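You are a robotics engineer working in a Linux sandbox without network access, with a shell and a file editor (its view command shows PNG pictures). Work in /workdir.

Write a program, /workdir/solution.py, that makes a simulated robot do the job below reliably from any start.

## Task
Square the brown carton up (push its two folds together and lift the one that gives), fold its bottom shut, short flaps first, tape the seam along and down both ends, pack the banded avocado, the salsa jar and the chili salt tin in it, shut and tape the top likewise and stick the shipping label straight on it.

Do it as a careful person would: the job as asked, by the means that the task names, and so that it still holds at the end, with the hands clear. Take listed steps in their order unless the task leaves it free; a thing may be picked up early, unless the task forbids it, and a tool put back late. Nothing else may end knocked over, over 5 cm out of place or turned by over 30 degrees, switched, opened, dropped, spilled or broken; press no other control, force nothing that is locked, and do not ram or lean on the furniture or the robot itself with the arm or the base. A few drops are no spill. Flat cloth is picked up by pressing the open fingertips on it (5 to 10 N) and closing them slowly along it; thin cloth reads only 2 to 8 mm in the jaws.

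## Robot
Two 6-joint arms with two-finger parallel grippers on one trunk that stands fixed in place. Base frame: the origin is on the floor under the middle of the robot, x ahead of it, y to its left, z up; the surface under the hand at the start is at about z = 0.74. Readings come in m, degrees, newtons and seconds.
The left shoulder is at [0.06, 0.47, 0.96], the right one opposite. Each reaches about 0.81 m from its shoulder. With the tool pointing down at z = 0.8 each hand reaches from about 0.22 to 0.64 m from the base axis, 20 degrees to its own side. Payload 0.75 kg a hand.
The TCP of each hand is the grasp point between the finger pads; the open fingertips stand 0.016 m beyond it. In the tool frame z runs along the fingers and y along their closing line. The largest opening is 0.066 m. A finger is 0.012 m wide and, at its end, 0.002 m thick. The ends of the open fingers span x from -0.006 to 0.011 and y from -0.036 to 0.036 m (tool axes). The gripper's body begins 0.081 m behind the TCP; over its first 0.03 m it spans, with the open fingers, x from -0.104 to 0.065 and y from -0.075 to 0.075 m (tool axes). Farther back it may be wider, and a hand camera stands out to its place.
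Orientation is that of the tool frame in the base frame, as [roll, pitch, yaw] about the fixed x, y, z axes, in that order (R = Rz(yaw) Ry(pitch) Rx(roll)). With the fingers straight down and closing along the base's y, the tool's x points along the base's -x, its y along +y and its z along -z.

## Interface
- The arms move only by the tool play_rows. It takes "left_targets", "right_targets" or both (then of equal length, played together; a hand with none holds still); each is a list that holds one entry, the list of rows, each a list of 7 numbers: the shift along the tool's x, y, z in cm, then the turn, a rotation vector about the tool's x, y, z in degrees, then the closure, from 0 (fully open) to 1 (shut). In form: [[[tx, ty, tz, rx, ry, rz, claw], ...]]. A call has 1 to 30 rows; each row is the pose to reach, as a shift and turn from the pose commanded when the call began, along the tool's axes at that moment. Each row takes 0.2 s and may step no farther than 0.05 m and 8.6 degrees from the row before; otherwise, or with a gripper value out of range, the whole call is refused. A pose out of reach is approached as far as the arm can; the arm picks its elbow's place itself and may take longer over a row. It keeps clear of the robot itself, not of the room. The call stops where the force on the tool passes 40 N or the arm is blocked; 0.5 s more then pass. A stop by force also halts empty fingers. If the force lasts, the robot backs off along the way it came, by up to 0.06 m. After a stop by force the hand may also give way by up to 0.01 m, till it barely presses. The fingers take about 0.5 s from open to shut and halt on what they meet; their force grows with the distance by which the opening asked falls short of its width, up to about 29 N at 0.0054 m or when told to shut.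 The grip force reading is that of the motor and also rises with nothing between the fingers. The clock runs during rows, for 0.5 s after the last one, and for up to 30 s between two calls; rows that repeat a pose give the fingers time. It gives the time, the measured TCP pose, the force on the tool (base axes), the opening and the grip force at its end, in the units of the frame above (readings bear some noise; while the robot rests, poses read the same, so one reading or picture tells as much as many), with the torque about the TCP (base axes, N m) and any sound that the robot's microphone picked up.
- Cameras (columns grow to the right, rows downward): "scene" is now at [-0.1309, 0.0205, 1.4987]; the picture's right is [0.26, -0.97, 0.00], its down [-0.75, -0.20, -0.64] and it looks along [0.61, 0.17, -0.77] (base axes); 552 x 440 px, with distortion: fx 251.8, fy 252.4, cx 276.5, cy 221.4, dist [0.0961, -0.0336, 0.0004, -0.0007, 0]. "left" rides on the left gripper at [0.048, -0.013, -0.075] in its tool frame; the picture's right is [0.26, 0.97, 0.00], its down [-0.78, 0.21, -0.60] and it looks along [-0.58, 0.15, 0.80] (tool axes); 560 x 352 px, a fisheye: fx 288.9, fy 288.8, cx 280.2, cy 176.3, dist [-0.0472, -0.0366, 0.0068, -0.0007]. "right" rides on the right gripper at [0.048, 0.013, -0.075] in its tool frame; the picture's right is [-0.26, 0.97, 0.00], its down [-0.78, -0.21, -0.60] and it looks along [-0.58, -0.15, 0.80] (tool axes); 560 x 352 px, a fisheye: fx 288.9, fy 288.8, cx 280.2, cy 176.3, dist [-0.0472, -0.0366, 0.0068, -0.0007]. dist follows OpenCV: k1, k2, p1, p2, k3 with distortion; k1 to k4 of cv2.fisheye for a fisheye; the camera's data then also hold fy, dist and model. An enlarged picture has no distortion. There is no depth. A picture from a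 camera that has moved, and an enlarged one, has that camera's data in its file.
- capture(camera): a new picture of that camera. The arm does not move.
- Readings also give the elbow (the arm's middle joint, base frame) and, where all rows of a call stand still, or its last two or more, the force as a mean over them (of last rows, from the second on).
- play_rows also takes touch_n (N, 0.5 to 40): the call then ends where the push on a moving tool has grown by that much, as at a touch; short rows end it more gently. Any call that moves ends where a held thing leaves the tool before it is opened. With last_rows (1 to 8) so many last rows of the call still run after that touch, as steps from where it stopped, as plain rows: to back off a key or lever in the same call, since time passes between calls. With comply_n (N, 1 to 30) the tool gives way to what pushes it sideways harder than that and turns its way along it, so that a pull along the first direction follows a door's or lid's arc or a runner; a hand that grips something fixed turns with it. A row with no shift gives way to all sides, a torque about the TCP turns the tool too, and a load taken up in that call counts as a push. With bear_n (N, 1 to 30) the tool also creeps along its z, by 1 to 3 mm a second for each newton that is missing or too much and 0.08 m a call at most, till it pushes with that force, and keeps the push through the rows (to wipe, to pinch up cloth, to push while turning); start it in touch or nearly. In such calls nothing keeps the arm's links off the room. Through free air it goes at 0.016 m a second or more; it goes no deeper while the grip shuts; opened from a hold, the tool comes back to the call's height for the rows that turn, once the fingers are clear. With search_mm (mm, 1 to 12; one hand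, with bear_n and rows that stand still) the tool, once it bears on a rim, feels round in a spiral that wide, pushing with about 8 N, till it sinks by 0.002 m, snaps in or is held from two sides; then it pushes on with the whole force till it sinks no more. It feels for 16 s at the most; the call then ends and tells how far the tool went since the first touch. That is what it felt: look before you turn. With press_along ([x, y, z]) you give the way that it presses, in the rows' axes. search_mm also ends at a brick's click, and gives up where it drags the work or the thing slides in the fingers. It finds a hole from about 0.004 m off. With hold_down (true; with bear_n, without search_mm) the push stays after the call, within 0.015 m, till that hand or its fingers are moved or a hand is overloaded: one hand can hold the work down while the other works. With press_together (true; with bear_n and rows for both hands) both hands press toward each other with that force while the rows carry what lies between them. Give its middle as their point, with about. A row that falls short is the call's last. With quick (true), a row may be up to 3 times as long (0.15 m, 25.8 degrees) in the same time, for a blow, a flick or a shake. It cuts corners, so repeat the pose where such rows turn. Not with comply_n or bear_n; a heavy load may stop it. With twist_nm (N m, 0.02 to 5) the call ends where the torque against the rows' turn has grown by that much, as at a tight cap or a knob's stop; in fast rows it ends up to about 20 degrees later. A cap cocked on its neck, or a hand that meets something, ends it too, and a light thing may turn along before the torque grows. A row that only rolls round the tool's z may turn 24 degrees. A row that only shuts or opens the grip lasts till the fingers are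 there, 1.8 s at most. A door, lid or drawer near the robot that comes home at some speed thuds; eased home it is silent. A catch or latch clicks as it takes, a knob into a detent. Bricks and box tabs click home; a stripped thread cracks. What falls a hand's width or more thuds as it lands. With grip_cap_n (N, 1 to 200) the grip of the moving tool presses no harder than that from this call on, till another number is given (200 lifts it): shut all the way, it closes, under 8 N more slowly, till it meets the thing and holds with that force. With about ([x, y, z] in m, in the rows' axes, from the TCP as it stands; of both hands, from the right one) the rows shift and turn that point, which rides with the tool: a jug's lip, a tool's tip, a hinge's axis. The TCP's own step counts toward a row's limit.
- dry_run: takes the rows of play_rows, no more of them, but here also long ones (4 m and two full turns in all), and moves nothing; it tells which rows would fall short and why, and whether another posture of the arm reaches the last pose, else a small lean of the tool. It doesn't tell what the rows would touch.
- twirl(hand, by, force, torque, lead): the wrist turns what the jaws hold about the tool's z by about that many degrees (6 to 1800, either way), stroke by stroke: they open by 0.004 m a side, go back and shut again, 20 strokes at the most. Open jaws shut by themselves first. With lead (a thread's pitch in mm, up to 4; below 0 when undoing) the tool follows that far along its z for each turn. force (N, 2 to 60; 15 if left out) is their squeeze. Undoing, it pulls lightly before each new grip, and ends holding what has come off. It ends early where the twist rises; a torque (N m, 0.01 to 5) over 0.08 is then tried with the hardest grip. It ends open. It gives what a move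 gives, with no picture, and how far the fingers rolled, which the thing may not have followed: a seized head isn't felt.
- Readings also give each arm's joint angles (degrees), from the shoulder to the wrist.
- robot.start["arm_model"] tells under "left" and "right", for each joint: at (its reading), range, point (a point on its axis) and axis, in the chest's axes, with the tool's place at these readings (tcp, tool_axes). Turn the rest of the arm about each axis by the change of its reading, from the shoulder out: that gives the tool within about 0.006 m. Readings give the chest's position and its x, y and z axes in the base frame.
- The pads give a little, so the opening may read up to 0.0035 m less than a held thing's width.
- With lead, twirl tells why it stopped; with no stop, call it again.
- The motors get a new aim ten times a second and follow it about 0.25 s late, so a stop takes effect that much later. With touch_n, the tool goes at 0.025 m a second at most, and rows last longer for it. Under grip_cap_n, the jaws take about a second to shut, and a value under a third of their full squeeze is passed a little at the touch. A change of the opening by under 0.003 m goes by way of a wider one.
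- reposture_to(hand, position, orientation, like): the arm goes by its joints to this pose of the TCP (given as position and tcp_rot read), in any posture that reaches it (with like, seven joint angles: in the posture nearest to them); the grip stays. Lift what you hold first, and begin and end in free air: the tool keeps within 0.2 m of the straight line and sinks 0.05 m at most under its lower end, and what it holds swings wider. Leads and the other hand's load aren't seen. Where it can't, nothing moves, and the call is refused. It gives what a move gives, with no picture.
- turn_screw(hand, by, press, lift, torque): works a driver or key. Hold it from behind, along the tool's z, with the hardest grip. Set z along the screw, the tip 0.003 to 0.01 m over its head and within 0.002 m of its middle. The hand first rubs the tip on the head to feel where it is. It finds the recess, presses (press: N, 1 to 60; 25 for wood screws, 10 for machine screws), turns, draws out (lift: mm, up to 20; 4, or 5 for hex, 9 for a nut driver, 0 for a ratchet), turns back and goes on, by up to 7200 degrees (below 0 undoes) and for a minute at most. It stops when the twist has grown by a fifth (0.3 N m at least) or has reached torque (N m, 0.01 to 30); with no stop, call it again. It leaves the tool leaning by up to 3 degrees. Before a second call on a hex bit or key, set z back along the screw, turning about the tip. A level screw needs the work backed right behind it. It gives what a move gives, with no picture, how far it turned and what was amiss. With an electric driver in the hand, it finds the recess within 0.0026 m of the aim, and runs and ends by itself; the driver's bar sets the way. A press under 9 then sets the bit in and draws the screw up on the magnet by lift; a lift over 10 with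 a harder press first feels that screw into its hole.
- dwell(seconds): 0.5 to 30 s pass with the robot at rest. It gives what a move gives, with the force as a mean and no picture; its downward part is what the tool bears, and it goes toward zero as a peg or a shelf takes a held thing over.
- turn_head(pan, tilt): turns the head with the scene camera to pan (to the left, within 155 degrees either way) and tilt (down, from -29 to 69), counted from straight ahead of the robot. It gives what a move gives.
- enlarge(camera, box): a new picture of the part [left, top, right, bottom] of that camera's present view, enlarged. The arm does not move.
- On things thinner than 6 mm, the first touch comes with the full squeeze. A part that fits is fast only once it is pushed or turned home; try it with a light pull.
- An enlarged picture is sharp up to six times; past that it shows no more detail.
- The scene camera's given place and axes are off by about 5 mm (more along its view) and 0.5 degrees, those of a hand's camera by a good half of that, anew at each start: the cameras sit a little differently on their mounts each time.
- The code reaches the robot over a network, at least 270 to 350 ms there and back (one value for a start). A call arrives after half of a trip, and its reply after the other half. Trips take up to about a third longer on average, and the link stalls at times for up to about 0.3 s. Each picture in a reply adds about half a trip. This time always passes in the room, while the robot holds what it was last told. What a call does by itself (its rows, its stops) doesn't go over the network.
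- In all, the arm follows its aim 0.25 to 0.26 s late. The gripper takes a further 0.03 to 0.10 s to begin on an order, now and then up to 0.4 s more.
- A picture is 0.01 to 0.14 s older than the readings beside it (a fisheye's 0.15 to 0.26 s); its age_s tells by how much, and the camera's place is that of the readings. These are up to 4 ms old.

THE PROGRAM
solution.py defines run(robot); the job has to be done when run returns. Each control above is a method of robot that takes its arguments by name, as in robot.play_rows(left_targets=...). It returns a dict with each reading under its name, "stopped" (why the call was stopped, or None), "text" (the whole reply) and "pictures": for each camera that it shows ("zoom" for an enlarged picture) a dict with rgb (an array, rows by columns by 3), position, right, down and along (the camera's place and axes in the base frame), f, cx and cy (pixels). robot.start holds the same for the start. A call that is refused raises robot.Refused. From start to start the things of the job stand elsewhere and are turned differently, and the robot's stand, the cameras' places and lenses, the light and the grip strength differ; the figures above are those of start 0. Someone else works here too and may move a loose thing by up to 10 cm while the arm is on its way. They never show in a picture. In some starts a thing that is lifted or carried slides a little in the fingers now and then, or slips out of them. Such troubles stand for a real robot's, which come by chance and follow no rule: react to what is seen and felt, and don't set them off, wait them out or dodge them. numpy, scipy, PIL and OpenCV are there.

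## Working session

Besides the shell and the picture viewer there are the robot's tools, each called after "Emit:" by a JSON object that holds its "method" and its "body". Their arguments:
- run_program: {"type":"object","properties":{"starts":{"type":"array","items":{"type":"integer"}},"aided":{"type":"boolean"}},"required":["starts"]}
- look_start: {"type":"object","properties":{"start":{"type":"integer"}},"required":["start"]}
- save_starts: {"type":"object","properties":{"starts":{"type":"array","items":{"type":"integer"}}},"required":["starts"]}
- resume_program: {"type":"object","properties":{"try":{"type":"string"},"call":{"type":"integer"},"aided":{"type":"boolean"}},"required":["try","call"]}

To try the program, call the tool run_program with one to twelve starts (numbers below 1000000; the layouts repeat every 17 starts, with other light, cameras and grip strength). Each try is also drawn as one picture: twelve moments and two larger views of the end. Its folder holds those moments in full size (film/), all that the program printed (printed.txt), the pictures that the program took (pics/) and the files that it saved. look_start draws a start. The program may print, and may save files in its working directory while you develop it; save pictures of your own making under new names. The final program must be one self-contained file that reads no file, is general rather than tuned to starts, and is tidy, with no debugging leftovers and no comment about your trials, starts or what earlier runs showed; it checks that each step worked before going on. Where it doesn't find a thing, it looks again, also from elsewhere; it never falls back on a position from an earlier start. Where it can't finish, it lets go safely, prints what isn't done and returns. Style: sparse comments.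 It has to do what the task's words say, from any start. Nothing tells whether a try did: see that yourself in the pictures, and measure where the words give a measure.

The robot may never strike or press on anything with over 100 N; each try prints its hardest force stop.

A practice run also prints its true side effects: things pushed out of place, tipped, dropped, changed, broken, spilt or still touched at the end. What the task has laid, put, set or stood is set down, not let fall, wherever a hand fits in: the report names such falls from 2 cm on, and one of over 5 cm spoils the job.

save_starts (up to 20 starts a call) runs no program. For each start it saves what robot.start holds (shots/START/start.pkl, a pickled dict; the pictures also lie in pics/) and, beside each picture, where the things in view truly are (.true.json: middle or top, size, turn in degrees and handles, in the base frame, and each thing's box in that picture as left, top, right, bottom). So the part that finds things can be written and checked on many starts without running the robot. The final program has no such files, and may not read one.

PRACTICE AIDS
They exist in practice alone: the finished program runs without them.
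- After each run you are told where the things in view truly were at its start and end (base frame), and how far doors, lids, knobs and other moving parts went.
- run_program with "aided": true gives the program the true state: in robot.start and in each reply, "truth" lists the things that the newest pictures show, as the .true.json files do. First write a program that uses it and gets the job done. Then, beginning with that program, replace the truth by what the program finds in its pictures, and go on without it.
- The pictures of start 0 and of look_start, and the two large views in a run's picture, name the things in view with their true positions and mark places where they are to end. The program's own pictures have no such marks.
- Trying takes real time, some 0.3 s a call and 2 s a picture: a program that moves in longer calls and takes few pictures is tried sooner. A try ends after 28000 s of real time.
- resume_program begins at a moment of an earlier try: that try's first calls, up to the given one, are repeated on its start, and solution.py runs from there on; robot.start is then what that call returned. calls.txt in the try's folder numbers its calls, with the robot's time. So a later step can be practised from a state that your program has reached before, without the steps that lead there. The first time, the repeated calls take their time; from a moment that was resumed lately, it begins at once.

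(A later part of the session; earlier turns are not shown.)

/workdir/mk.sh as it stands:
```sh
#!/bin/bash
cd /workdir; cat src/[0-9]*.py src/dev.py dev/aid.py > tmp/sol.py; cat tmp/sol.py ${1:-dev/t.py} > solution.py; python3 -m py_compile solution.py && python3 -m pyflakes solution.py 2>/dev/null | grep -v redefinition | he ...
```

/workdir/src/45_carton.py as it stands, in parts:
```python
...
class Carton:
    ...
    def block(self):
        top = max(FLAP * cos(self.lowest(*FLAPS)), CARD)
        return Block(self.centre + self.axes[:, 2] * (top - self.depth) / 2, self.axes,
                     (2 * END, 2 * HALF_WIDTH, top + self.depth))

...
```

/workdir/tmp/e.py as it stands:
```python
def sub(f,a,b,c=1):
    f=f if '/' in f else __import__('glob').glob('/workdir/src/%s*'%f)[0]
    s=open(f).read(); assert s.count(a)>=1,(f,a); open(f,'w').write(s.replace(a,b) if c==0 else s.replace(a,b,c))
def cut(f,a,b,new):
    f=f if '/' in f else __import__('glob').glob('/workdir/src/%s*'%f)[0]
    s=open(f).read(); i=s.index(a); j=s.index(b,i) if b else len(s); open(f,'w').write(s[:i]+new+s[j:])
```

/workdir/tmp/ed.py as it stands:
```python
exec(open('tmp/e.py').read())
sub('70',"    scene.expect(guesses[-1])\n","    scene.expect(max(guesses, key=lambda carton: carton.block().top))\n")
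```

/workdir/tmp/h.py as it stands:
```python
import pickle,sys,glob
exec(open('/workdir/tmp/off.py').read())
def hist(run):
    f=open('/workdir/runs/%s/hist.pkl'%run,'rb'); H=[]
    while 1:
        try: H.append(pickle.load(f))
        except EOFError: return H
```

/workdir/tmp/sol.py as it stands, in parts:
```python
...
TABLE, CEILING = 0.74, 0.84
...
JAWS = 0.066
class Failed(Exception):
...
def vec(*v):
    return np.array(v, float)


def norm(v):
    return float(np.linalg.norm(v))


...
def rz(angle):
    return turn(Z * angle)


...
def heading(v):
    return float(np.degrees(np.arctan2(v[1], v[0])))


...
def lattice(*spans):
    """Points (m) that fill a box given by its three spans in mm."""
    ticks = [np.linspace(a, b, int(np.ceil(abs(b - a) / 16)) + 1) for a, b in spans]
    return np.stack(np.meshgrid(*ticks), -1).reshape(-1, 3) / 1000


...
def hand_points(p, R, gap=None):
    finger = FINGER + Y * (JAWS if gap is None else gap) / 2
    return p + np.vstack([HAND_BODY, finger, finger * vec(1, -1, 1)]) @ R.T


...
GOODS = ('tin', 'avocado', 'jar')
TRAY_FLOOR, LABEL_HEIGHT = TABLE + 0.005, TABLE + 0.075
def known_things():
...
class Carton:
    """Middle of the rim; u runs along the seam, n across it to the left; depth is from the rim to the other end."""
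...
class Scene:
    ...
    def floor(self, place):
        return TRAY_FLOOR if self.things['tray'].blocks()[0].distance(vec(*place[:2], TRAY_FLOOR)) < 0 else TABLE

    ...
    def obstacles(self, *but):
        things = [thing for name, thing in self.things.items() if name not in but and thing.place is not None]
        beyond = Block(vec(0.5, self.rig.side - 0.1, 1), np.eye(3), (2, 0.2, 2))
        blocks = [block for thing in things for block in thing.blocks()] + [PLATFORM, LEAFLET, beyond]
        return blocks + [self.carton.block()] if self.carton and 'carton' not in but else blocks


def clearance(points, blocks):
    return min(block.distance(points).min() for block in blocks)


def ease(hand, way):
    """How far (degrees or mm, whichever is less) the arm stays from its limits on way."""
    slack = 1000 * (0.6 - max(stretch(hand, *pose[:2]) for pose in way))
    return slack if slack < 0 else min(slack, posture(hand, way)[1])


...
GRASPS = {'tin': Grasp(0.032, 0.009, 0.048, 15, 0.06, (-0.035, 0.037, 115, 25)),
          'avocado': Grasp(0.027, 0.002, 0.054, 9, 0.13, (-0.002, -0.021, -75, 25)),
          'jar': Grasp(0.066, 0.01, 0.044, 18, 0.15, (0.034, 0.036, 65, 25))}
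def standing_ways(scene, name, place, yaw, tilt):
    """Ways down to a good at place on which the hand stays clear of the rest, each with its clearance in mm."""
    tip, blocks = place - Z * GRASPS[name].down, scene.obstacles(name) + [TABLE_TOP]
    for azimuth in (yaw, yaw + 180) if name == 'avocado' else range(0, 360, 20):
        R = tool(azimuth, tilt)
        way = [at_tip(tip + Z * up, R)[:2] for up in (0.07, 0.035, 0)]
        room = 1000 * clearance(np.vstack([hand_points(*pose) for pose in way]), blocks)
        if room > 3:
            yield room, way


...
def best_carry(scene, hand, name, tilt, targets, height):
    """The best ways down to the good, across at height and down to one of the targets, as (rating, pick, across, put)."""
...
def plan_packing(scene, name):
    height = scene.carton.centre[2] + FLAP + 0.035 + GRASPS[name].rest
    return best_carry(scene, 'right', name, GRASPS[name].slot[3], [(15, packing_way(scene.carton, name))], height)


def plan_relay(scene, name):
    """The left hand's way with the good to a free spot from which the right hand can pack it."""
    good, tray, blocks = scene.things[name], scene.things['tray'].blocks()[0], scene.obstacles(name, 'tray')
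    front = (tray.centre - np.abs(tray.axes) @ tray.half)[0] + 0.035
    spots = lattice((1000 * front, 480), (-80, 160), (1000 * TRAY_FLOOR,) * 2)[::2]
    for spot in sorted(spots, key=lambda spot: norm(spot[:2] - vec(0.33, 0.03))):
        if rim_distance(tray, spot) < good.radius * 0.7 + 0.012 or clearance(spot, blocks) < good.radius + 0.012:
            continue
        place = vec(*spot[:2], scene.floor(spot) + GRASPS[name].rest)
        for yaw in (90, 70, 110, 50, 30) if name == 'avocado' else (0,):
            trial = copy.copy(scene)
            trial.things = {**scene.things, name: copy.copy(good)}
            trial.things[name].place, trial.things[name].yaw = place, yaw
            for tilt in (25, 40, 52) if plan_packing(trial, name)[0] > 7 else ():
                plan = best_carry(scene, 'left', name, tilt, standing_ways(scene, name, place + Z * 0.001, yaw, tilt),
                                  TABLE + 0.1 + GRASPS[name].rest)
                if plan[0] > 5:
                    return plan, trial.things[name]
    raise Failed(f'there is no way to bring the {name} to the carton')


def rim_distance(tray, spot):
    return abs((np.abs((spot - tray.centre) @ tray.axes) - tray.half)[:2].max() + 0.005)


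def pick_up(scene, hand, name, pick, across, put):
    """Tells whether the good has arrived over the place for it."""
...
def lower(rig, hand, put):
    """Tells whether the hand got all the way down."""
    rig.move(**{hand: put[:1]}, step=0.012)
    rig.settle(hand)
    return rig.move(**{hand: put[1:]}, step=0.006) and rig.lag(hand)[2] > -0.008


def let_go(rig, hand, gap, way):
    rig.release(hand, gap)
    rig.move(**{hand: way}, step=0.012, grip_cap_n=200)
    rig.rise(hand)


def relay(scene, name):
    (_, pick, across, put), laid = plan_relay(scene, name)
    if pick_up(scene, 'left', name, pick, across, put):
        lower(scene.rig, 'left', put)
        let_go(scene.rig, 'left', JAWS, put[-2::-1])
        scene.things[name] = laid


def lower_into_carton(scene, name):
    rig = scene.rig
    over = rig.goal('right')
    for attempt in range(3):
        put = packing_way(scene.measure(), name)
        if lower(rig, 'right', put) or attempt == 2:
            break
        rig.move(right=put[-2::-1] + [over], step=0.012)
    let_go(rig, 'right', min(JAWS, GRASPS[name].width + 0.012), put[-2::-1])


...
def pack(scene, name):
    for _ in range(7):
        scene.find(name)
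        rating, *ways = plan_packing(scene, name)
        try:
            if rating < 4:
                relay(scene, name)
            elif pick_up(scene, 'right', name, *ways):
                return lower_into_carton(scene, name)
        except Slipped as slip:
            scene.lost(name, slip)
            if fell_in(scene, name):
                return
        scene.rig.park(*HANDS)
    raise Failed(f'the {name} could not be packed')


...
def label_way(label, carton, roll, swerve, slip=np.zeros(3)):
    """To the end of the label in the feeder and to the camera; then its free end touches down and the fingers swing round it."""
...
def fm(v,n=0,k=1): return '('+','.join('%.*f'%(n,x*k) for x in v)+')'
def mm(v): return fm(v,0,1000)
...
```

```bash
cd /workdir; cat tmp/u2.py | head -40; cat dry.py | head -120; cat dev/aid.py; grep -n "avocado\|FAIL\|Failed\|MARK" runs/084_start92/log.txt | tail -20 | cut -c1-200
```

```text
exec(open('/workdir/tmp/h.py').read())
import json
def view(f,corr=np.zeros(6)):
    d=json.load(open(f[:-4]+'.json')); d=d.get('camera',d); d['rgb']=cv2.imread(f)[...,::-1]; return View(d,corr)
def corr(run):
    return pickle.load(open(sorted(glob.glob('/workdir/runs/%s/mark_*.pkl'%run))[0],'rb'))[1]
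def rectify(v,o,ax,ay,w,h,s=2000):
    g=np.stack(np.meshgrid(np.arange(-w/2,w/2,1/s),np.arange(-h/2,h/2,1/s)),-1); return sample(v.rgb,v.project(o+g[...,:1]*ax+g[...,1:]*ay))
def save(im,n='m'): cv2.imwrite('/workdir/tmp/%s.png'%n,(255*(np.clip(im[...,::-1],0,255)/255)**.75).astype(np.uint8))
"kinematic dry run of the job on a fake layout: dry.py layout [v]"
import os,sys,shutil,glob,json; S=int(sys.argv[1]); D='/tmp/dry%d'%S; shutil.rmtree(D,ignore_errors=True); os.makedirs(D); src=open('/workdir/solution.py').read(); os.chdir(D)
exec(compile(src,'/workdir/solution.py','exec'))
d=open('/workdir/tmp/data.py').read(); exec(d[d.index('def truth'):d.index('def pics')]); T0=truth(S)
class Robot:
    class Refused(Exception): pass
    start=pickle.load(open('/workdir/shots/%d/start.pkl'%S,'rb'))
def fake(self,name,**a):
    r=dict(self.reply); r.update(stopped=None,text=''); r.pop('truth',None); NCALL[0]+=1; self.sounds.append('rip')
    for h in HANDS:
        arm=self.arms[h]; T=a.get(h+'_targets')
        if T:
            last=np.zeros(7)
            for t in np.array(T[0]):
                if norm(t[:3]-last[:3])>5 or norm(rotvec(turn(last[3:6]).T@turn(t[3:6])))>8.6: log('!! STEP',h,NCALL[0],t-last)
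                last=t
        if T or a.get('hand')==h:
            q=arm.q-arm.offset; p,R,_=forward(h,q)
            r[h+'_position']=p; r[h+'_tcp_rot']=Rotation.from_matrix(R).as_euler('xyz',degrees=True); r[h+'_joint angles']=np.insert(q,2,0); r[h+'_finger_gap']=max(arm.jaws,.003,.02*(arm.load[0]>0))
    self.reply=r
    return dict(r,pictures={'scene':None})
NEAR={}
def where():
    f=sys._getframe(); n=[]
    while f:
        if f.f_code.co_filename.endswith('solution.py') and f.f_code.co_name not in('new','move','play','<lambda>','job','run','shift','follow','<module>','commands','told','note'): n.append(f.f_code.co_name)
        f=f.f_back
    return '<'.join(n[:4])
def note(k,v,lim):
    if v<lim: k=(MEM.get('step'),)+k; NEAR[k]=min(NEAR.get(k,(99,)),(round(v),where()))
_told=Arm.told
def told(self,q,push):
    r=_told(self,q,push); sc=SC[0]
    if sc:
        h=self.hand; p,R,_=forward(h,q); w=where(); P=sc.rig.body(h,[(p,R,self.jaws)]); c=self.aim+self.drag
        note((h,'range'),min((c-LOW).min(),(HIGH-c).min()),3); note((h,'stretch'),1000*(.6-stretch(h,p,R)),3)
        for n,t in sc.things.items():
            if t.place is None or n=='flat carton' or n=='tape gun' and h=='right' and(sc.rig.arms['right'].load[0]==.3 or 'gun' in w) or n in GOODS and any(x in w for x in('pick_up','lower','let_go','relay')) or n=='label' and 'label' in MEM['step']: continue
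            note((h,n),1000*clearance(P,t.blocks()),5)
        for n,b in zip(('platform','leaflet','wall'),sc.obstacles('carton')[-3:]): note((h,n),1000*clearance(P,[b]),5)
        if sc.carton and ('swing' in w or 'sight' in w): note((h,'carton'),1000*clearance(P,[sc.carton.block()]),5)
        o='left' if h=='right' else 'right'; A=sc.rig.arms[o]
        if norm(A.goal[0]-p)<.4: note((h,'other'),1000*cKDTree(P).query(sc.rig.body(o,[(*A.goal,A.jaws)]))[0].min(),12)
    return r
from scipy.spatial import cKDTree
_posture=posture
def posture(h,way,now=None):
    q,m=_posture(h,way,now)
    if now is not None:
        note((h,'posture'),m,4)
        if q is not None: m=max(m,0)
    return q,m
Arm.told=told
def look_for(self,name,near,reach):
    t=self.things[name]
    if t.place is None: T=T0[TN[name]]; t.yaw=T['yaw']+90*(name=='label'); t.place=vec(*T['centre'][:2],t.height)+rz(t.yaw)[:,0]*{'avocado':-.0055,'flat carton':.07}.get(name,0)
    return not(name=='label' and reach<.05)
RND=np.random.default_rng(S+int(os.environ.get('SEED',0))*17)
def kfit(k,view,reach,skew):
    k.score=1; k.skew=0 if k.flaps['near']>40 else k.skew
    if reach>.01 and not hasattr(k,'c0'): k.c0=k.centre,k.yaw
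    if reach>.01: k.centre=k.c0[0]+np.r_[RND.uniform(-.008,.008,2),0]+k.n*.015*(k.flaps['left']>20); k.yaw=k.c0[1]+RND.uniform(-3,3)
after(None,'slide_carton',lambda r,rig,k,*a:k.__dict__.pop('c0',0))
def dr(r,rig,ways):
    if len(ways)==2:
        f=SC[0].things['flat carton']; a,b=([w[k][0]+w[k][1]@TIP for w in ways.values()] for k in(0,-1)); f.yaw+=wrap(heading(b[0]-b[1])-heading(a[0]-a[1])); f.place=np.r_[(b[0]+b[1])[:2]/2,f.height]; log('  plan turn',mm(f.place),round(f.yaw))
after(None,'drag',dr)
def search(t,*a): t.score=1; t.yaw=WORK_YAW
def feel(self,h,way,force,most,step=0): self.shift(h,way*.012,self.arms[h].push+way*force); return True
Scene.look_for=look_for; Carton.fit=kfit; Thing.search=search; wood_tone=lambda v:np.zeros(3); Rig.holds=lambda *a,**k:True; Eye.look=lambda *a:None
label_seat=lambda v,p,R,s:(1,s+RND.uniform(-5,5),np.zeros(3)); calibrate=lambda *a:None; Gun.fit=lambda *a:1; tape_shows=lambda *a:True
Scene.table_end=lambda s:-[.735,.765,.735,.685,.765,.765,.765,.765,.78,.78,.845,.735,.78,.83,.685,.83,.815][S%17]
DRY=True; Rig.call=fake; Rig.feel=feel
t0=time.time(); run(Robot())
print(S,'calls',NCALL[0],'%.0fs'%(time.time()-t0),*[l.rstrip() for l in open('log.txt') if '!!' in l or 'FAILED' in l or 'plan' in l or len(sys.argv)>2 or l.startswith('  File')][:60],sep=' | ')
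for k,v in NEAR.items(): print('    ',*k,*v)
def after(owner,name,f):
    get=(lambda:globals()[name]) if owner is None else (lambda:getattr(owner,name)); old=get()
    def new(*a,**k):
        r=old(*a,**k); f(r,*a,**k); return r
    new.__name__=name
    if owner is None: globals()[name]=new
    else: setattr(owner,name,new)
def lf(r,sc,name,near,reach):
    t=sc.things[name]; T=tr(TN[name]); e=''
    if r and T and not DRY:
        y=T['yaw']+90*(name=='label'); e='err'+mm(t.place[:2]-vec(*T['centre'][:2])-rz(y)[:2,0]*{'avocado':-.0055,'flat carton':.07}.get(name,0))+' y%+.0f'%wrap(t.yaw-y,t.period)
    log('  look',name,*((mm(t.place),'y%.0f'%t.yaw,'%.2f'%t.score,e) if r else ('NO',)))
after(Scene,'look_for',lf)
after(Carton,'fit',lambda r,k,*a:klog(k))
after(Gun,'fit',lambda r,g,*a:gunlog(g.rig,g,'  gunfit %.2f b%.0f %s'%(r,np.degrees(np.arccos(-g.axes[2,2])),mm(-g.axes.T@g.origin))))
after(None,'plan_squaring',lambda r,*a:log('  plan %.0f'%r[0],r[1] is not None and mm(r[1]),r[2]))
after(None,'lift_fold',lambda r,rig,f,y,A,*a:brief(rig,'  lift%d'%A[-1]))
after(Rig,'feel',lambda r,rig,h,*a,**k:brief(rig,'  feel %s'%r,[h]))
after(Rig,'pinch',lambda r,rig,h:brief(rig,'  pinch %.1f'%(1000*r),[h]))
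after(Rig,'release',lambda r,rig,h,*a:brief(rig,'  release',[h]))
for n in('overbend','start_short_flap','press_short_flaps','close_in','fold_long_flap','hold_flaps_shut','slide_carton','drag'): after(None,n,lambda r,rig,*a,n=n:brief(rig,'  '+n))
for n in('run_tape','tape_shows','pick_up','lower','sight_gun','open_flat'): after(None,n,lambda r,*a,n=n:log('  '+n,r))
after(None,'lower_into_carton',lambda r,sc,n,*a:glog('in',n,sc.carton))
def lseat(r,view,p,R,sw):
    t=tr('shipping label'); a=(R@turn(Y*r[1]).T)[:,2]
    log('  seat %.2f sw%.0f->%.1f'%(r[0],sw,r[1]),mm(r[2]),'yaw %.1f'%heading(a),t and (mm(t['centre']),t['yaw']+90,t['tilt']),'gap',SC[0].rig.gap('left'))
after(None,'label_seat',lseat)
after(None,'fetch_gun',lambda r,*a:MEM.update(g=r))
after(Scene,'lost',lambda r,sc,n,s:glog('SLIP',n))
_move=Rig.move
def move(self,*a,**k):
    r=_move(self,*a,**k)
    if k.get('swing')==4 and SC[0] and self.arms['right'].load[0]==.3: gunlog(self,MEM['g'],'   t',SC[0].carton)
    return r
Rig.move=move
NAMES=[s.__name__ for _,s in STEPS]
def job(robot,res=None,upto=None):
    sc=None
    try:
        if res: sc=sresume(robot,*res); first=NAMES.index(res[1])+1 if res[1] in NAMES else 0
        else: sc=set_up(robot); first=0; log([a.offset.round(1) for a in sc.rig.arms.values()],sc.eye.correction,sc.rig.side); smark('cal',sc)
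        SC[0]=sc
        for i,n in list(enumerate(NAMES))[first:]:
            MEM['step']=n; globals()[n](sc)
            if PICS: shot(sc.eye,'%d'%i,sc.carton.block().centre,.17)
            smark(n,sc)
            if n==upto: break
        else: log('ALL DONE'); return sc
    except Exception as e:
        log('FAILED',MEM.get('step'),repr(e),'' if isinstance(e,Failed) else traceback.format_exc())
        if sc: shot(sc.eye,'fail',vec(.42,-.17,.8),.3); brief(sc.rig); stand_down(sc.rig)
    if sc: away(sc.rig)
    return sc
3:  look avocado (386,94,772) y111 0.74 err(-0,2) y+6
9:MARK cal call 56 t 58 22:06:03
31:MARK square_up call 132 t 232 22:10:02
34:MARK turn_bottom_up call 144 t 261 22:10:40
52:MARK fold_bottom call 208 t 457 22:14:43
80:MARK tape_bottom call 259 t 595 22:18:12
86:MARK turn_over call 291 t 679 22:20:20
94:  look avocado (386,94,772) y111 0.75 err(-0,2) y+6
95:  look avocado (386,94,772) y110 0.73 err(-0,1) y+6
99:  look avocado (314,-79,767) y108 0.78 err(0,1) y+4
100:FAILED pack_goods Failed('there is no way to bring the avocado to the carton') 
```

```bash
cd /workdir; ./mk.sh; sed -n 84,104p runs/084_start92/log.txt | cut -c1-200; cat > tmp/p92.py <<'E'
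import os; os.environ['OFFLINE']='1'
exec(open('/workdir/tmp/sol.py').read())
def load(run,name):
    sc=Scene.__new__(Scene); sc.things=known_things(); sc.wood,T,C,extra=pickle.load(open('/workdir/runs/%s/scene_%s.pkl'%(run,name),'rb'))
    class R: pass
    sc.rig=R(); sc.rig.side=pickle.load(open('/workdir/runs/%s/mark_%s.pkl'%(run,name),'rb'))[0]['side']
    for n,t in sc.things.items(): t.place,t.yaw,t.height=T[n]
    sc.carton=Carton(0,0,0); sc.carton.__dict__.update(C); sc.work=extra['work']; return sc
if __name__=='__main__':
    sc=load('084_start92','turn_over'); sc.things['tin'].place=None
    print({n:(mm(t.place),round(t.yaw)) for n,t in sc.things.items() if t.place is not None}, mm(sc.carton.centre), sc.carton.yaw)
    plan,laid=plan_relay(sc,'avocado'); print(plan[0],mm(laid.place),laid.yaw)
    g=sc.things['avocado']; g.place=vec(.314,-.079,.767); g.yaw=108
    print(plan_packing(sc,'avocado')[0])
    for room,pick in standing_ways(sc,'avocado',g.place,g.yaw,25): print(room,ease('right',pick),heading(pick[0][1][:,2]))
    for tilt in (25,40,52):
        for room,pick in standing_ways(sc,'avocado',g.place,g.yaw,tilt): print(tilt,room,ease('left',pick),heading(pick[0][1][:,2]))
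E
python3 tmp/p92.py
```

```text
  release r(431,-216,868)e(-2,-0,-3)F(3,2,3) C(428,-216,792) y-31 t90 ft=-2 rt=9 fb=90 w=89 lb=90 kb=90
  carton (394,-277,843) y-30.7 s0.2 (8,-3,1,5) 0.60 err(2,1) y+0.3 |  rt=9 w=89 ft=-2 kb=90 rb=90
MARK turn_over call 291 t 679 22:20:20
  look tin (306,118,777) y0 0.85 err(-2,1) y+0
  look tin (306,117,777) y0 0.85 err(-2,0) y+0
  pick_up True
  carton (392,-276,843) y-30.5 s-0.5 (11,-3,2,-0) 0.58 err(1,2) y+0.5 |  ft=-2 rt=9 w=89 fb=90 lb=90 kb=90
  lower True
  release r(380,-226,775)e(-1,0,-1)F(3,1,2) C(428,-216,792) y-31 t90 fb=90 lb=90 w=89 kb=90 ft=-2 rb=90
   in tin ('(-37,38,763)', 'y170 t0')
  look avocado (386,94,772) y111 0.75 err(-0,2) y+6
  look avocado (386,94,772) y110 0.73 err(-0,1) y+6
  pick_up True
  lower True
  release l(313,-78,763)e(1,2,-3)F(-0,1,3)  ft=-2 w=89 lb=90 fb=90 kb=90
  look avocado (314,-79,767) y108 0.78 err(0,1) y+4
FAILED pack_goods Failed('there is no way to bring the avocado to the carton') 
 l(293,470,1063)e(-1,-0,1)F(5,-1,2) r(294,-470,1064)e(-0,-0,1)F(6,1,3) C(428,-216,792) y-31 t90 rt=9 w=89 ft=-2 kb=90 rb=90
  release l(292,470,1063)e(-2,-0,0)F(4,-0,1) C(428,-216,792) y-31 t90 rt=9 w=89 ft=-2 kb=90 rb=90
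  release r(293,-470,1063)e(-2,-0,0)F(4,0,1) C(428,-216,792) y-31 t90 rt=9 w=89 ft=-2 kb=90 rb=90
{'tray': ('(353,83,753)', 105), 'avocado': ('(386,94,772)', 111), 'jar': ('(329,31,811)', 0), 'label': ('(550,13,815)', 16), 'tape gun': ('(431,-569,769)', 16)} (394,-277,843) -30.708485489897974
7.531418189511009 (313,-80,767) 110
2.8737246234294824
3.210809478328462 20.919549010942745 -72.00000000000001
25 3.210809478328462 22.414198603930842 -72.00000000000001
```

```bash
cd /workdir; cat > tmp/ed1.py <<'E'
exec(open('tmp/e.py').read())
cut('75','def plan_relay','def rim_distance','''def relay_plans(scene, name):
    """The left hand's ways with the good to free spots from which the right hand can pack it, with the good laid there."""
    good, tray, blocks = scene.things[name], scene.things['tray'].blocks()[0], scene.obstacles(name, 'tray')
    front = (tray.centre - np.abs(tray.axes) @ tray.half)[0] + 0.035
    spots = lattice((1000 * front, 480), (-80, 160), (1000 * TRAY_FLOOR,) * 2)[::2]
    for spot in sorted(spots, key=lambda spot: norm(spot[:2] - vec(0.33, 0.03))):
        if rim_distance(tray, spot) < good.radius * 0.7 + 0.012 or clearance(spot, blocks) < good.radius + 0.012:
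            continue
        for yaw in (90, 70, 110, 50, 30, 130) if name == 'avocado' else (0,):
            laid, trial = copy.copy(good), copy.copy(scene)
            laid.place, laid.yaw = vec(*spot[:2], scene.floor(spot) + GRASPS[name].rest), yaw
            trial.things = {**scene.things, name: laid}
            onward = plan_packing(trial, name)[0]
            for tilt in (25, 40, 52) if onward > 4 else ():
                rating, *ways = best_carry(scene, 'left', name, tilt, standing_ways(scene, name, laid.place + Z * 0.001, yaw, tilt),
                                           TABLE + 0.1 + GRASPS[name].rest)
                if rating > 2:
                    yield min(onward - 3, rating), ways, laid


def plan_relay(scene, name):
    best = None
    for plan in relay_plans(scene, name):
        best = plan if not best or plan[0] > best[0] else best
        if best[0] > 8:
            break
    return best


''')
cut('75','def relay(scene','def lower_into_carton','''def relay(scene, name, ways, laid):
    if pick_up(scene, 'left', name, *ways):
        lower(scene.rig, 'left', ways[2])
        let_go(scene.rig, 'left', JAWS, ways[2][-2::-1])
        scene.things[name] = laid


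''')
sub('75','''        try:
            if rating < 4:
                relay(scene, name)
            elif pick_up''','''        detour = rating < 4 and plan_relay(scene, name)
        if not detour and not rating:
            raise Failed(f'there is no way to bring the {name} to the carton')
        try:
            if detour and detour[0] > rating:
                relay(scene, name, *detour[1:])
            elif pick_up''')
sub('75','''    for azimuth in (yaw, yaw + 180) if name == 'avocado' else range(0, 360, 20):''','''    for azimuth in yaw + vec(0, 180) if name == 'avocado' else range(0, 360, 20):''')
E
python3 tmp/ed1.py; ./mk.sh; cat > tmp/p92b.py <<'E'
exec(open('/workdir/tmp/p92.py').read().split("if __name__")[0])
import sys,glob
for f in sorted(glob.glob('/workdir/runs/08[34]_*/scene_turn_over.pkl')):
    run=f.split('/')[-2]; sc=load(run,'turn_over'); s=run
    for n in GOODS:
        t0=time.time(); r=plan_packing(sc,n)[0]; s+=' | %s %.1f'%(n,r)
        if r<4:
            p=plan_relay(sc,n); s+=' relay %.1f %s y%d %.1fs'%(p[0],mm(p[2].place),p[2].yaw,time.time()-t0) if p else ' NONE'
        sc.things[n].place=None
    print(s,flush=True)
E
python3 tmp/p92b.py
```

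```text
083_start76 | tin 0.0 relay 10.8 (345,-32,772) y0 0.5s | avocado 0.0 relay 5.5 (315,-32,767) y30 8.9s | jar 13.7
083_start78 | tin 10.6 | avocado 10.9 | jar 0.0 relay 11.9 (352,48,811) y0 1.1s
083_start79 | tin 0.0 relay 10.6 (343,32,772) y0 0.9s | avocado 0.0 relay 10.4 (312,32,767) y50 0.4s | jar 0.0 relay 11.9 (343,32,806) y0 0.9s
083_start81 | tin 0.0 relay 10.8 (360,-48,772) y0 0.4s | avocado 4.8 | jar 0.0 relay 11.9 (390,80,811) y0 1.1s
083_start82 | tin 0.0 relay 10.2 (331,16,772) y0 0.7s | avocado 0.0 relay 10.2 (331,48,767) y70 0.3s | jar 0.0 relay 11.7 (331,16,806) y0 0.9s
083_start84 | tin 0.0 relay 10.8 (410,32,772) y0 0.7s | avocado 0.0 relay 10.2 (410,16,767) y70 0.2s | jar 0.0 relay 11.9 (410,32,806) y0 0.5s
083_start85 | tin 0.0 relay 10.2 (338,32,772) y0 0.7s | avocado 0.0 relay 10.6 (338,48,767) y30 0.5s | jar 0.0 relay 11.7 (338,32,806) y0 0.9s
083_start86 | tin 9.0 | avocado 10.8 | jar 0.0 relay 11.9 (375,64,811) y0 0.8s
083_start88 | tin 0.0 relay 8.1 (354,16,772) y0 0.6s | avocado 0.0 relay 9.3 (370,64,767) y70 0.5s | jar 0.0 relay 8.6 (354,16,806) y0 0.6s
083_start89 | tin 0.0 relay 9.5 (332,16,772) y0 0.7s | avocado 0.0 relay 10.2 (332,16,767) y70 0.1s | jar 0.0 relay 11.9 (332,16,806) y0 1.0s
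083_start90 | tin 10.6 | avocado 10.9 | jar 0.0 relay 11.9 (372,32,811) y0 0.7s
084_start100 | tin 10.2 | avocado 10.9 | jar 0.0 relay 11.9 (341,48,811) y0 1.1s
084_start101 | tin 0.0 relay 10.8 (408,32,772) y0 0.6s | avocado 0.0 relay 10.2 (408,16,767) y70 0.1s | jar 0.0 relay 11.9 (408,32,806) y0 0.6s
084_start102 | tin 0.0 relay 9.6 (336,32,772) y0 0.7s | avocado 0.0 relay 8.5 (305,32,767) y50 0.2s | jar 0.0 relay 11.7 (336,32,806) y0 1.0s
084_start91 | tin 5.6 | avocado 5.6 | jar 0.0 relay 11.9 (312,0,806) y0 1.0s
084_start92 | tin 7.5 | avocado 0.0 relay 10.2 (343,-80,767) y130 0.8s | jar 14.9
084_start93 | tin 0.0 relay 10.8 (286,-16,772) y0 0.7s | avocado 0.0 relay 5.8 (316,-32,767) y30 8.6s | jar 14.1
084_start94 | tin 10.7 | avocado 11.1 | jar 7.0
084_start95 | tin 10.6 | avocado 10.9 | jar 0.0 relay 11.9 (352,48,811) y0 0.9s
084_start96 | tin 0.0 relay 10.6 (343,32,772) y0 0.7s | avocado 0.0 relay 8.2 (343,32,767) y30 0.2s | jar 0.0 relay 11.9 (343,32,806) y0 1.1s
084_start97 | tin 6.6 | avocado 0.0 relay 8.2 (370,48,772) y50 0.3s | jar 14.9
084_start98 | tin 0.0 relay 10.6 (362,-48,772) y0 0.5s | avocado 2.1 relay 8.2 (406,64,772) y50 0.2s | jar 0.0 relay 11.9 (391,80,811) y0 1.1s
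```

```bash
cd /workdir; python3 - <<'E'
exec(open('tmp/e.py').read())
sub('75',"yaw + vec(0, 180) if","(yaw, yaw + 180) if")
E
cat tmp/hh.py; grep -n "MARK\|jar\|pick_up\|#" runs/084_start94/log.txt | tail -22 | cut -c1-160
```

```text
exec(open('/workdir/tmp/data.py').read())
d,a,b=sys.argv[1],int(sys.argv[2]),int(sys.argv[3]); hands=sys.argv[4:] or ['right']
for name,args,r,A,n in hist(d):
    if a<=n<=b:
        for h in hands:
            rig=Rig.__new__(Rig); rig.reply=r; rig.arms={h:Arm(h)}; rig.arms[h].offset=A[h][5]; g=A[h][6]
            print(n,name[:6],len(args.get(h+'_targets',[[]])[0]),'tip',mm(rig.tip(h)),'goal',mm(g[0]+g[1]@TIP),'q',fm(rig.joints(h)+A[h][5]),'want',fm(A[h][0]),'F',fm(rig.force(h)),'g%.0f'%(1000*rig.gap(h)),r['stopped'] or '')
94:   #322 heard: thud stopped in row 12 (right hand): the held thing left the tool; the commanded pose is now the measured one
99:  look jar (381,118,811) y0 0.91 err(-1,-3) y+0
100:  look jar (381,118,811) y0 0.91 err(-1,-3) y+0
102:  pick_up False
103:  look jar (384,141,811) y0 0.93 err(-1,-3) y+0
104:  look jar (384,141,811) y0 0.93 err(-1,-3) y+0
105:  pick_up True
108:  look jar (342,33,811) y0 0.95 err(-1,-2) y+0
109:  look jar (342,33,811) y0 0.94 err(-1,-2) y+0
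110:  pick_up True
116:   in jar ('(-23,-31,770)', 'y68 t90')
117:MARK pack_goods call 396 t 906 22:25:53
137:MARK fold_top call 471 t 1111 22:30:07
145:   #496 heard: rip
147:   #497 heard: rip
149:   #498 heard: rip, rip, rip, rip
151:   #500 heard: rip, rip, rip
153:   #503 heard: rip
155:   #504 heard: rip, snap, rip
157:   #505 heard: rip, snap
165:MARK tape_top call 524 t 1249 22:33:35
172:MARK stick_label call 581 t 1363 22:36:16
```

```bash
cd /workdir; python3 tmp/hh.py 084_start94 312 350 | cut -c1-190; sed -n 94,117p runs/084_start94/log.txt | cut -c1-170
```

```text
313 play_r 7 tip (302,106,807) goal (301,104,805) q (68,47,66,-2,42,4) want (68,47,66,-2,42,4) F (0,4,4) g66 
314 play_r 1 tip (302,103,801) goal (301,104,805) q (67,47,67,-1,41,3) want (68,47,66,-2,42,4) F (6,16,-4) g66 
315 play_r 1 tip (302,103,804) goal (301,104,805) q (67,47,67,-1,42,3) want (68,47,66,-2,42,4) F (0,-1,-6) g66 
316 play_r 1 tip (303,106,808) goal (301,104,805) q (67,47,66,-2,41,4) want (68,47,66,-2,42,4) F (4,9,-5) g66 
317 play_r 6 tip (301,105,775) goal (301,104,770) q (68,50,68,-2,37,4) want (68,50,67,-2,38,4) F (2,2,2) g66 
318 play_r 3 tip (301,104,772) goal (301,104,770) q (68,50,68,-2,37,4) want (68,50,67,-2,38,4) F (0,-0,4) g51 
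319 play_r 5 tip (301,104,772) goal (301,104,770) q (68,50,68,-2,37,4) want (68,50,67,-2,38,4) F (-0,-0,4) g51 
320 play_r 5 tip (299,106,804) goal (301,104,805) q (68,47,67,-2,41,4) want (68,47,66,-2,42,4) F (3,6,-8) g51 
321 play_r 30 tip (363,-138,959) goal (397,-293,959) q (59,20,83,-25,82,103) want (36,19,84,-15,97,143) F (6,10,-1) g51 
322 play_r 14 tip (384,-242,959) goal (397,-293,959) q (45,19,84,-19,93,132) want (36,19,84,-15,97,143) F (3,3,1) g39 stopped in row 12 (right hand): the held thing left the tool; the comman
323 play_r 4 tip (386,-242,963) goal (384,-242,959) q (45,18,84,-20,93,132) want (45,19,84,-19,93,132) F (4,4,-1) g66 
324 play_r 3 tip (386,-242,997) goal (384,-242,989) q (45,17,80,-20,97,130) want (45,18,80,-19,98,130) F (1,0,-5) g66 
325 play_r 0 tip (386,-242,998) goal (384,-242,989) q (45,17,80,-20,97,130) want (45,18,80,-19,98,130) F (1,0,-5) g66 
326 play_r 15 tip (296,-473,1065) goal (294,-470,1062) q (-2,-30,115,1,84,-2) want (0,-30,115,0,85,0) F (6,-0,5) g66 
332 play_r 23 tip (359,75,1008) goal (358,75,998) q (62,39,43,-1,73,1) want (62,39,43,-1,73,2) F (-8,-16,-6) g66 
333 play_r 1 tip (360,75,1008) goal (358,75,998) q (62,39,43,-1,73,1) want (62,39,43,-1,73,2) F (-6,-11,-4) g66 
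336 play_r 7 tip (384,120,846) goal (381,118,836) q (62,57,38,-1,59,1) want (62,58,40,-1,58,2) F (-9,-16,1) g66 
337 play_r 1 tip (381,118,830) goal (381,118,836) q (62,57,41,-1,57,2) want (62,58,40,-1,58,2) F (6,10,2) g66 
338 play_r 1 tip (381,116,831) goal (381,118,836) q (62,57,41,-1,57,2) want (62,58,40,-1,58,2) F (-4,-7,-4) g66 
339 play_r 1 tip (382,119,841) goal (381,118,836) q (62,57,39,-1,58,2) want (62,58,40,-1,58,2) F (-7,-13,-2) g66 
340 play_r 6 tip (383,121,814) goal (381,118,801) q (62,59,42,-1,54,2) want (62,60,42,-1,53,2) F (2,4,4) g66 
341 play_r 3 tip (384,119,808) goal (381,118,801) q (61,59,41,-1,54,2) want (62,60,42,-1,53,2) F (-1,-2,3) g0 
342 play_r 5 tip (384,119,808) goal (381,118,801) q (61,59,41,-1,54,2) want (62,60,42,-1,53,2) F (-1,-1,2) g0 
343 play_r 4 tip (384,118,806) goal (381,118,801) q (61,60,41,-1,54,2) want (62,60,42,-1,53,2) F (-2,-3,2) g66 
344 play_r 6 tip (381,120,878) goal (381,118,871) q (62,57,34,-0,65,2) want (62,56,35,-1,63,2) F (-0,0,-6) g66 
345 play_r 3 tip (374,106,951) goal (374,105,942) q (62,50,32,-0,72,1) want (62,51,33,-1,72,2) F (2,4,-4) g66 
346 play_r 24 tip (297,-470,1066) goal (294,-470,1062) q (-1,-30,115,1,85,-2) want (0,-30,115,0,85,0) F (6,0,3) g66 
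349 play_r 0 tip (296,-470,1065) goal (294,-470,1062) q (-1,-30,115,1,85,-2) want (0,-30,115,0,85,0) F (4,1,1) g66 
350 play_r 0 tip (295,-470,1065) goal (294,-470,1062) q (-1,-30,115,1,85,-2) want (0,-30,115,0,85,0) F (4,1,2) g66 
   #322 heard: thud stopped in row 12 (right hand): the held thing left the tool; the commanded pose is now the measured one
  release r(386,-242,963)e(1,-0,3)F(4,4,-1) C(438,-207,792) y-31 t90 w=90 lb=90 fb=90 kb=90
   SLIP avocado ('(444,-245,780)', 'y142 t103')
  look avocado (467,-258,767) y147 0.62 err(19,-9) y+5
  carton (406,-272,843) y-30.9 s1.6 (7,-1,-4,0) 0.64 err(4,-4) y+0.0 |  rt=3 w=90 kb=90 rb=90
  look jar (381,118,811) y0 0.91 err(-1,-3) y+0
  look jar (381,118,811) y0 0.91 err(-1,-3) y+0
  release r(384,118,806)e(2,-0,5)F(-2,-3,2) C(438,-207,792) y-31 t90 w=90 lb=90 fb=90 kb=90
  pick_up False
  look jar (384,141,811) y0 0.93 err(-1,-3) y+0
  look jar (384,141,811) y0 0.93 err(-1,-3) y+0
  pick_up True
  lower True
  release l(344,34,800)e(-1,2,-2)F(-0,-1,2) C(438,-207,792) y-31 t90 w=90 lb=90 fb=90 kb=90
  look jar (342,33,811) y0 0.95 err(-1,-2) y+0
  look jar (342,33,811) y0 0.94 err(-1,-2) y+0
  pick_up True
  carton (404,-271,843) y-31.1 s1.2 (5,-1,-2,0) 0.59 err(2,-2) y-0.1 |  rt=3 w=90 fb=90 rb=90 kb=90
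  lower False
  carton (405,-271,843) y-31.0 s-0.2 (5,-2,-3,0) 0.64 err(3,-3) y-0.0 |  rt=3 w=90 fb=90 rb=90 kb=90
  lower True
  release r(452,-259,804)e(0,-1,0)F(-1,-0,2) C(437,-208,792) y-31 t90 w=90 fb=90 rb=90 rt=2 kb=90 lb=90
   in jar ('(-23,-31,770)', 'y68 t90')
MARK pack_goods call 396 t 906 22:25:53
```

```bash
cd /workdir; cat > tmp/p95.py <<'E'
exec(open('/workdir/tmp/p92.py').read().split("if __name__")[0])
import sys,glob
def pts(label,way,carton):
    p,R=way[1][:2]; p=p+Z*.005; back=-rz(label.yaw)[:,0]
    poses=[way[0][:3],(p,R,.024)]+[(p+back*b+Z*up,R,0) for b,up in ((0.02,0.002),(.04,.007),(0.06,0.012),(.08,.02),(0.1,0.03),(0.1,0.08))]
    return [1000*clearance(hand_points(*q),[carton.block()]) for q in poses]
for f in sorted(glob.glob('/workdir/runs/08[234]_*/scene_tape_top.pkl')):
    run=f.split('/')[-2]; sc=load(run,'tape_top'); label,carton=sc.things['label'],sc.carton
    O=[(roll,sw) for sw in (0,6,-6,12,-12,18,-18) for roll in (-90,90)]
    E={o:ease('left',label_way(label,carton,*o)) for o in O}; C={o:pts(label,label_way(label,carton,*o),carton) for o in O}
    a=max(O,key=lambda o:min(8,E[o])); b=max(O,key=lambda o:min(8,E[o],min(C[o])-4))
    print(run,'L',mm(label.place[:2]),round(label.yaw),'C',mm(carton.centre[:2]),round(carton.yaw),'W',mm(sc.work[:2]),'| old',a,'e%.0f'%E[a],fm(C[a]),'| new',b,'e%.0f c%.0f'%(E[b],min(C[b])))
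E
python3 tmp/p95.py; sed -n '/^class Carton/,/def fit/p' src/45_carton.py
```

```text
082_start57 L (537,162) -25 C (387,-171) -37 W (395,-170) | old (-90, 0) e23 (225,215,219,225,232,242,254,266) | new (-90, 0) e23 c215
082_start58 L (551,16) 16 C (385,-171) -34 W (395,-170) | old (-90, 6) e8 (1,14,7,3,2,4,12,33) | new (-90, 12) e11 c4
082_start60 L (506,33) 0 C (387,-167) -37 W (395,-170) | old (-90, 0) e21 (19,23,18,19,30,48,67,88) | new (-90, 0) e21 c18
082_start62 L (523,153) 11 C (405,-171) -32 W (395,-170) | old (-90, 0) e20 (113,125,118,113,112,112,115,132) | new (-90, 0) e20 c112
082_start67 L (539,-16) -26 C (386,-166) -37 W (395,-170) | old (-90, 0) e23 (51,52,50,51,56,68,85,108) | new (-90, 0) e23 c50
083_start76 L (560,83) -3 C (385,-170) -36 W (395,-170) | old (-90, 0) e23 (85,104,93,85,82,82,85,107) | new (-90, 0) e23 c82
083_start79 L (523,153) 11 C (403,-169) -35 W (395,-170) | old (-90, 0) e21 (108,120,112,108,107,107,111,129) | new (-90, 0) e21 c107
083_start81 L (581,120) -24 C (382,-167) -35 W (395,-170) | old (-90, 0) e23 (189,189,189,189,191,196,203,213) | new (-90, 0) e23 c189
083_start82 L (566,203) -8 C (383,-165) -35 W (395,-170) | old (-90, 0) e23 (216,221,218,216,216,217,220,229) | new (-90, 0) e23 c216
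083_start84 L (542,-16) -26 C (382,-170) -36 W (395,-170) | old (-90, 0) e23 (58,60,58,58,61,71,86,108) | new (-90, 0) e23 c58
083_start85 L (545,182) -22 C (402,-177) -32 W (395,-170) | old (-90, 0) e19 (244,237,240,245,251,260,270,281) | new (-90, 0) e19 c237
083_start86 L (590,28) -16 C (370,-201) -36 W (383,-200) | old (-90, 0) e18 (121,135,128,121,117,117,117,134) | new (-90, 0) e18 c117
083_start88 L (617,237) -4 C (380,-166) -38 W (395,-170) | old (-90, 0) e24 (249,263,255,249,244,241,240,249) | new (-90, 0) e24 c240
083_start89 L (542,38) 8 C (382,-173) -34 W (395,-170) | old (-90, 0) e15 (21,34,32,21,11,10,19,64) | new (-90, 6) e18 c14
083_start90 L (588,74) -13 C (386,-175) -34 W (395,-170) | old (-90, 0) e21 (124,137,130,124,122,122,124,140) | new (-90, 0) e21 c122
084_start100 L (499,12) 5 C (392,-176) -39 W (395,-170) | old (-90, 0) e16 (7,-5,-6,9,23,38,47,71) | new (90, -18) e13 c15
084_start101 L (542,-15) -26 C (384,-180) -35 W (395,-170) | old (-90, 0) e21 (68,69,68,68,72,81,95,116) | new (-90, 0) e21 c68
084_start102 L (542,179) -23 C (394,-167) -31 W (395,-170) | old (-90, 0) e21 (235,228,230,235,241,249,259,270) | new (-90, 0) e21 c228
084_start91 L (539,163) -25 C (389,-168) -36 W (395,-170) | old (-90, 0) e23 (223,214,218,223,231,240,252,264) | new (-90, 0) e23 c214
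084_start93 L (561,82) -3 C (385,-172) -35 W (395,-170) | old (-90, 0) e22 (88,106,96,88,84,84,86,108) | new (-90, 0) e22 c84
084_start94 L (503,30) 0 C (375,-147) -36 W (395,-170) | old (-90, 0) e21 (-2,11,-1,-2,12,29,47,71) | new (-90, 12) e19 c16
084_start95 L (535,3) 19 C (387,-168) -37 W (395,-170) | old (-90, 12) e7 (-5,3,-2,-5,-5,1,5,35) | new (-90, 12) e7 c-5
084_start96 L (525,154) 12 C (387,-170) -37 W (395,-170) | old (-90, 0) e23 (107,124,114,107,103,103,104,123) | new (-90, 0) e23 c103
084_start98 L (586,121) -24 C (382,-165) -36 W (395,-170) | old (-90, 0) e24 (189,189,189,189,190,194,201,212) | new (-90, 0) e24 c189
class Carton:
    """Middle of the rim; u runs along the seam, n across it to the left; depth is from the rim to the other end."""

    def __init__(self, centre, yaw, depth, lying=False):
        self.centre, self.yaw, self.depth, self.lying = centre, yaw, depth, lying
        self.skew, self.flaps, self.score = 0, dict.fromkeys(FLAPS, 0), 0

    @property
    def u(self):
        return rz(self.yaw)[:, 0]

    @property
    def n(self):
        return rz(self.yaw)[:, 1]

    def at(self, along, across=0, up=0):
        return self.centre + self.u * along + self.n * across + Z * up

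    def hinge(self, name):
        """Middle of a flap's hinge and the level direction in which the flap folds."""
        if name in ('near', 'far'):
            side = 1 if name == 'far' else -1
            return self.at(side * LENGTH / 2, 0, -SHORT_DROP), rz(self.skew) @ self.u * -side
        side = 1 if name == 'left' else -1
        return self.centre + rz(self.skew) @ self.n * side * WIDTH / 2, self.n * -side

    def on_flap(self, name, angle, radius, off=0):
        """A point over the outer face of a flap that is folded in by angle, and that face's normal."""
        hinge, inward = self.hinge(name)
        normal = Z * sin(angle) - inward * cos(angle)
        return hinge + (inward * sin(angle) + Z * cos(angle)) * radius + normal * (CARD + off), normal

    def lowest(self, *names):
        return min(self.flaps[name] for name in names)

    @property
    def axes(self):
        return rz(self.yaw) @ turn(X * 90 * self.lying)

    @property
    def middle(self):
        return self.centre - self.axes[:, 2] * HALF_DEPTH

    def placed(self, middle, yaw):
        """A copy in the same attitude, with the middle of its walls over another place."""
        other = copy.copy(self)
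        other.yaw = yaw
        other.centre = self.centre + (middle - other.middle) * vec(1, 1, 0)
        return other

    def block(self):
        top = max(FLAP * cos(self.lowest(*FLAPS)), CARD)
        return Block(self.centre + self.axes[:, 2] * (top - self.depth) / 2, self.axes,
                     (2 * END, 2 * HALF_WIDTH, top + self.depth))

    def edges(self, x):
        """End points of each side's six edges for rows x of (x, y, yaw, skew, four flap angles)."""
        zero = 0 * x[:, :1]
        u, n = X + zero, np.c_[-sin(x[:, 3]), cos(x[:, 3]), zero]
        square = np.cross(n, Z)
        sides = ((u * LENGTH, n * WIDTH, square), (n * WIDTH, u * LENGTH, Y + zero),
                 (-u * LENGTH, n * WIDTH, -square), (-n * WIDTH, u * LENGTH, -Y + zero))
        edges = []
        for k, (middle, side, out) in enumerate(sides):
            angle, short = x[:, 4 + k, None], k % 2 == 0
            hinge, span = middle / 2 - Z * SHORT_DROP * short, side * (0.48 if short else 0.5)
            root = hinge + (out * cos(angle) + Z * sin(angle)) * CARD / 2
            free = root + (Z * cos(angle) - out * sin(angle)) * FLAP
            wall, foot = hinge + out * CARD, middle / 2 + out * CARD - Z * self.depth
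            corner = side * (0.52 if k in (0, 3) else -0.52)
            edges += [(free - span, free + span), (root - span, free - span), (root + span, free + span),
                      (wall - span, wall + span), (foot - span, foot + span), (foot + corner, wall + corner)]
        local = np.moveaxis(np.array(edges), 2, 0) @ turn(X * 90 * self.lying).T
        c, s = cos(x[:, 2, None, None]), sin(x[:, 2, None, None])
        return np.stack([x[:, 0, None, None] + c * local[..., 0] - s * local[..., 1],
                         x[:, 1, None, None] + s * local[..., 0] + c * local[..., 1], self.centre[2] + local[..., 2]], -1)

    def fit(self, view, reach, skew):
```

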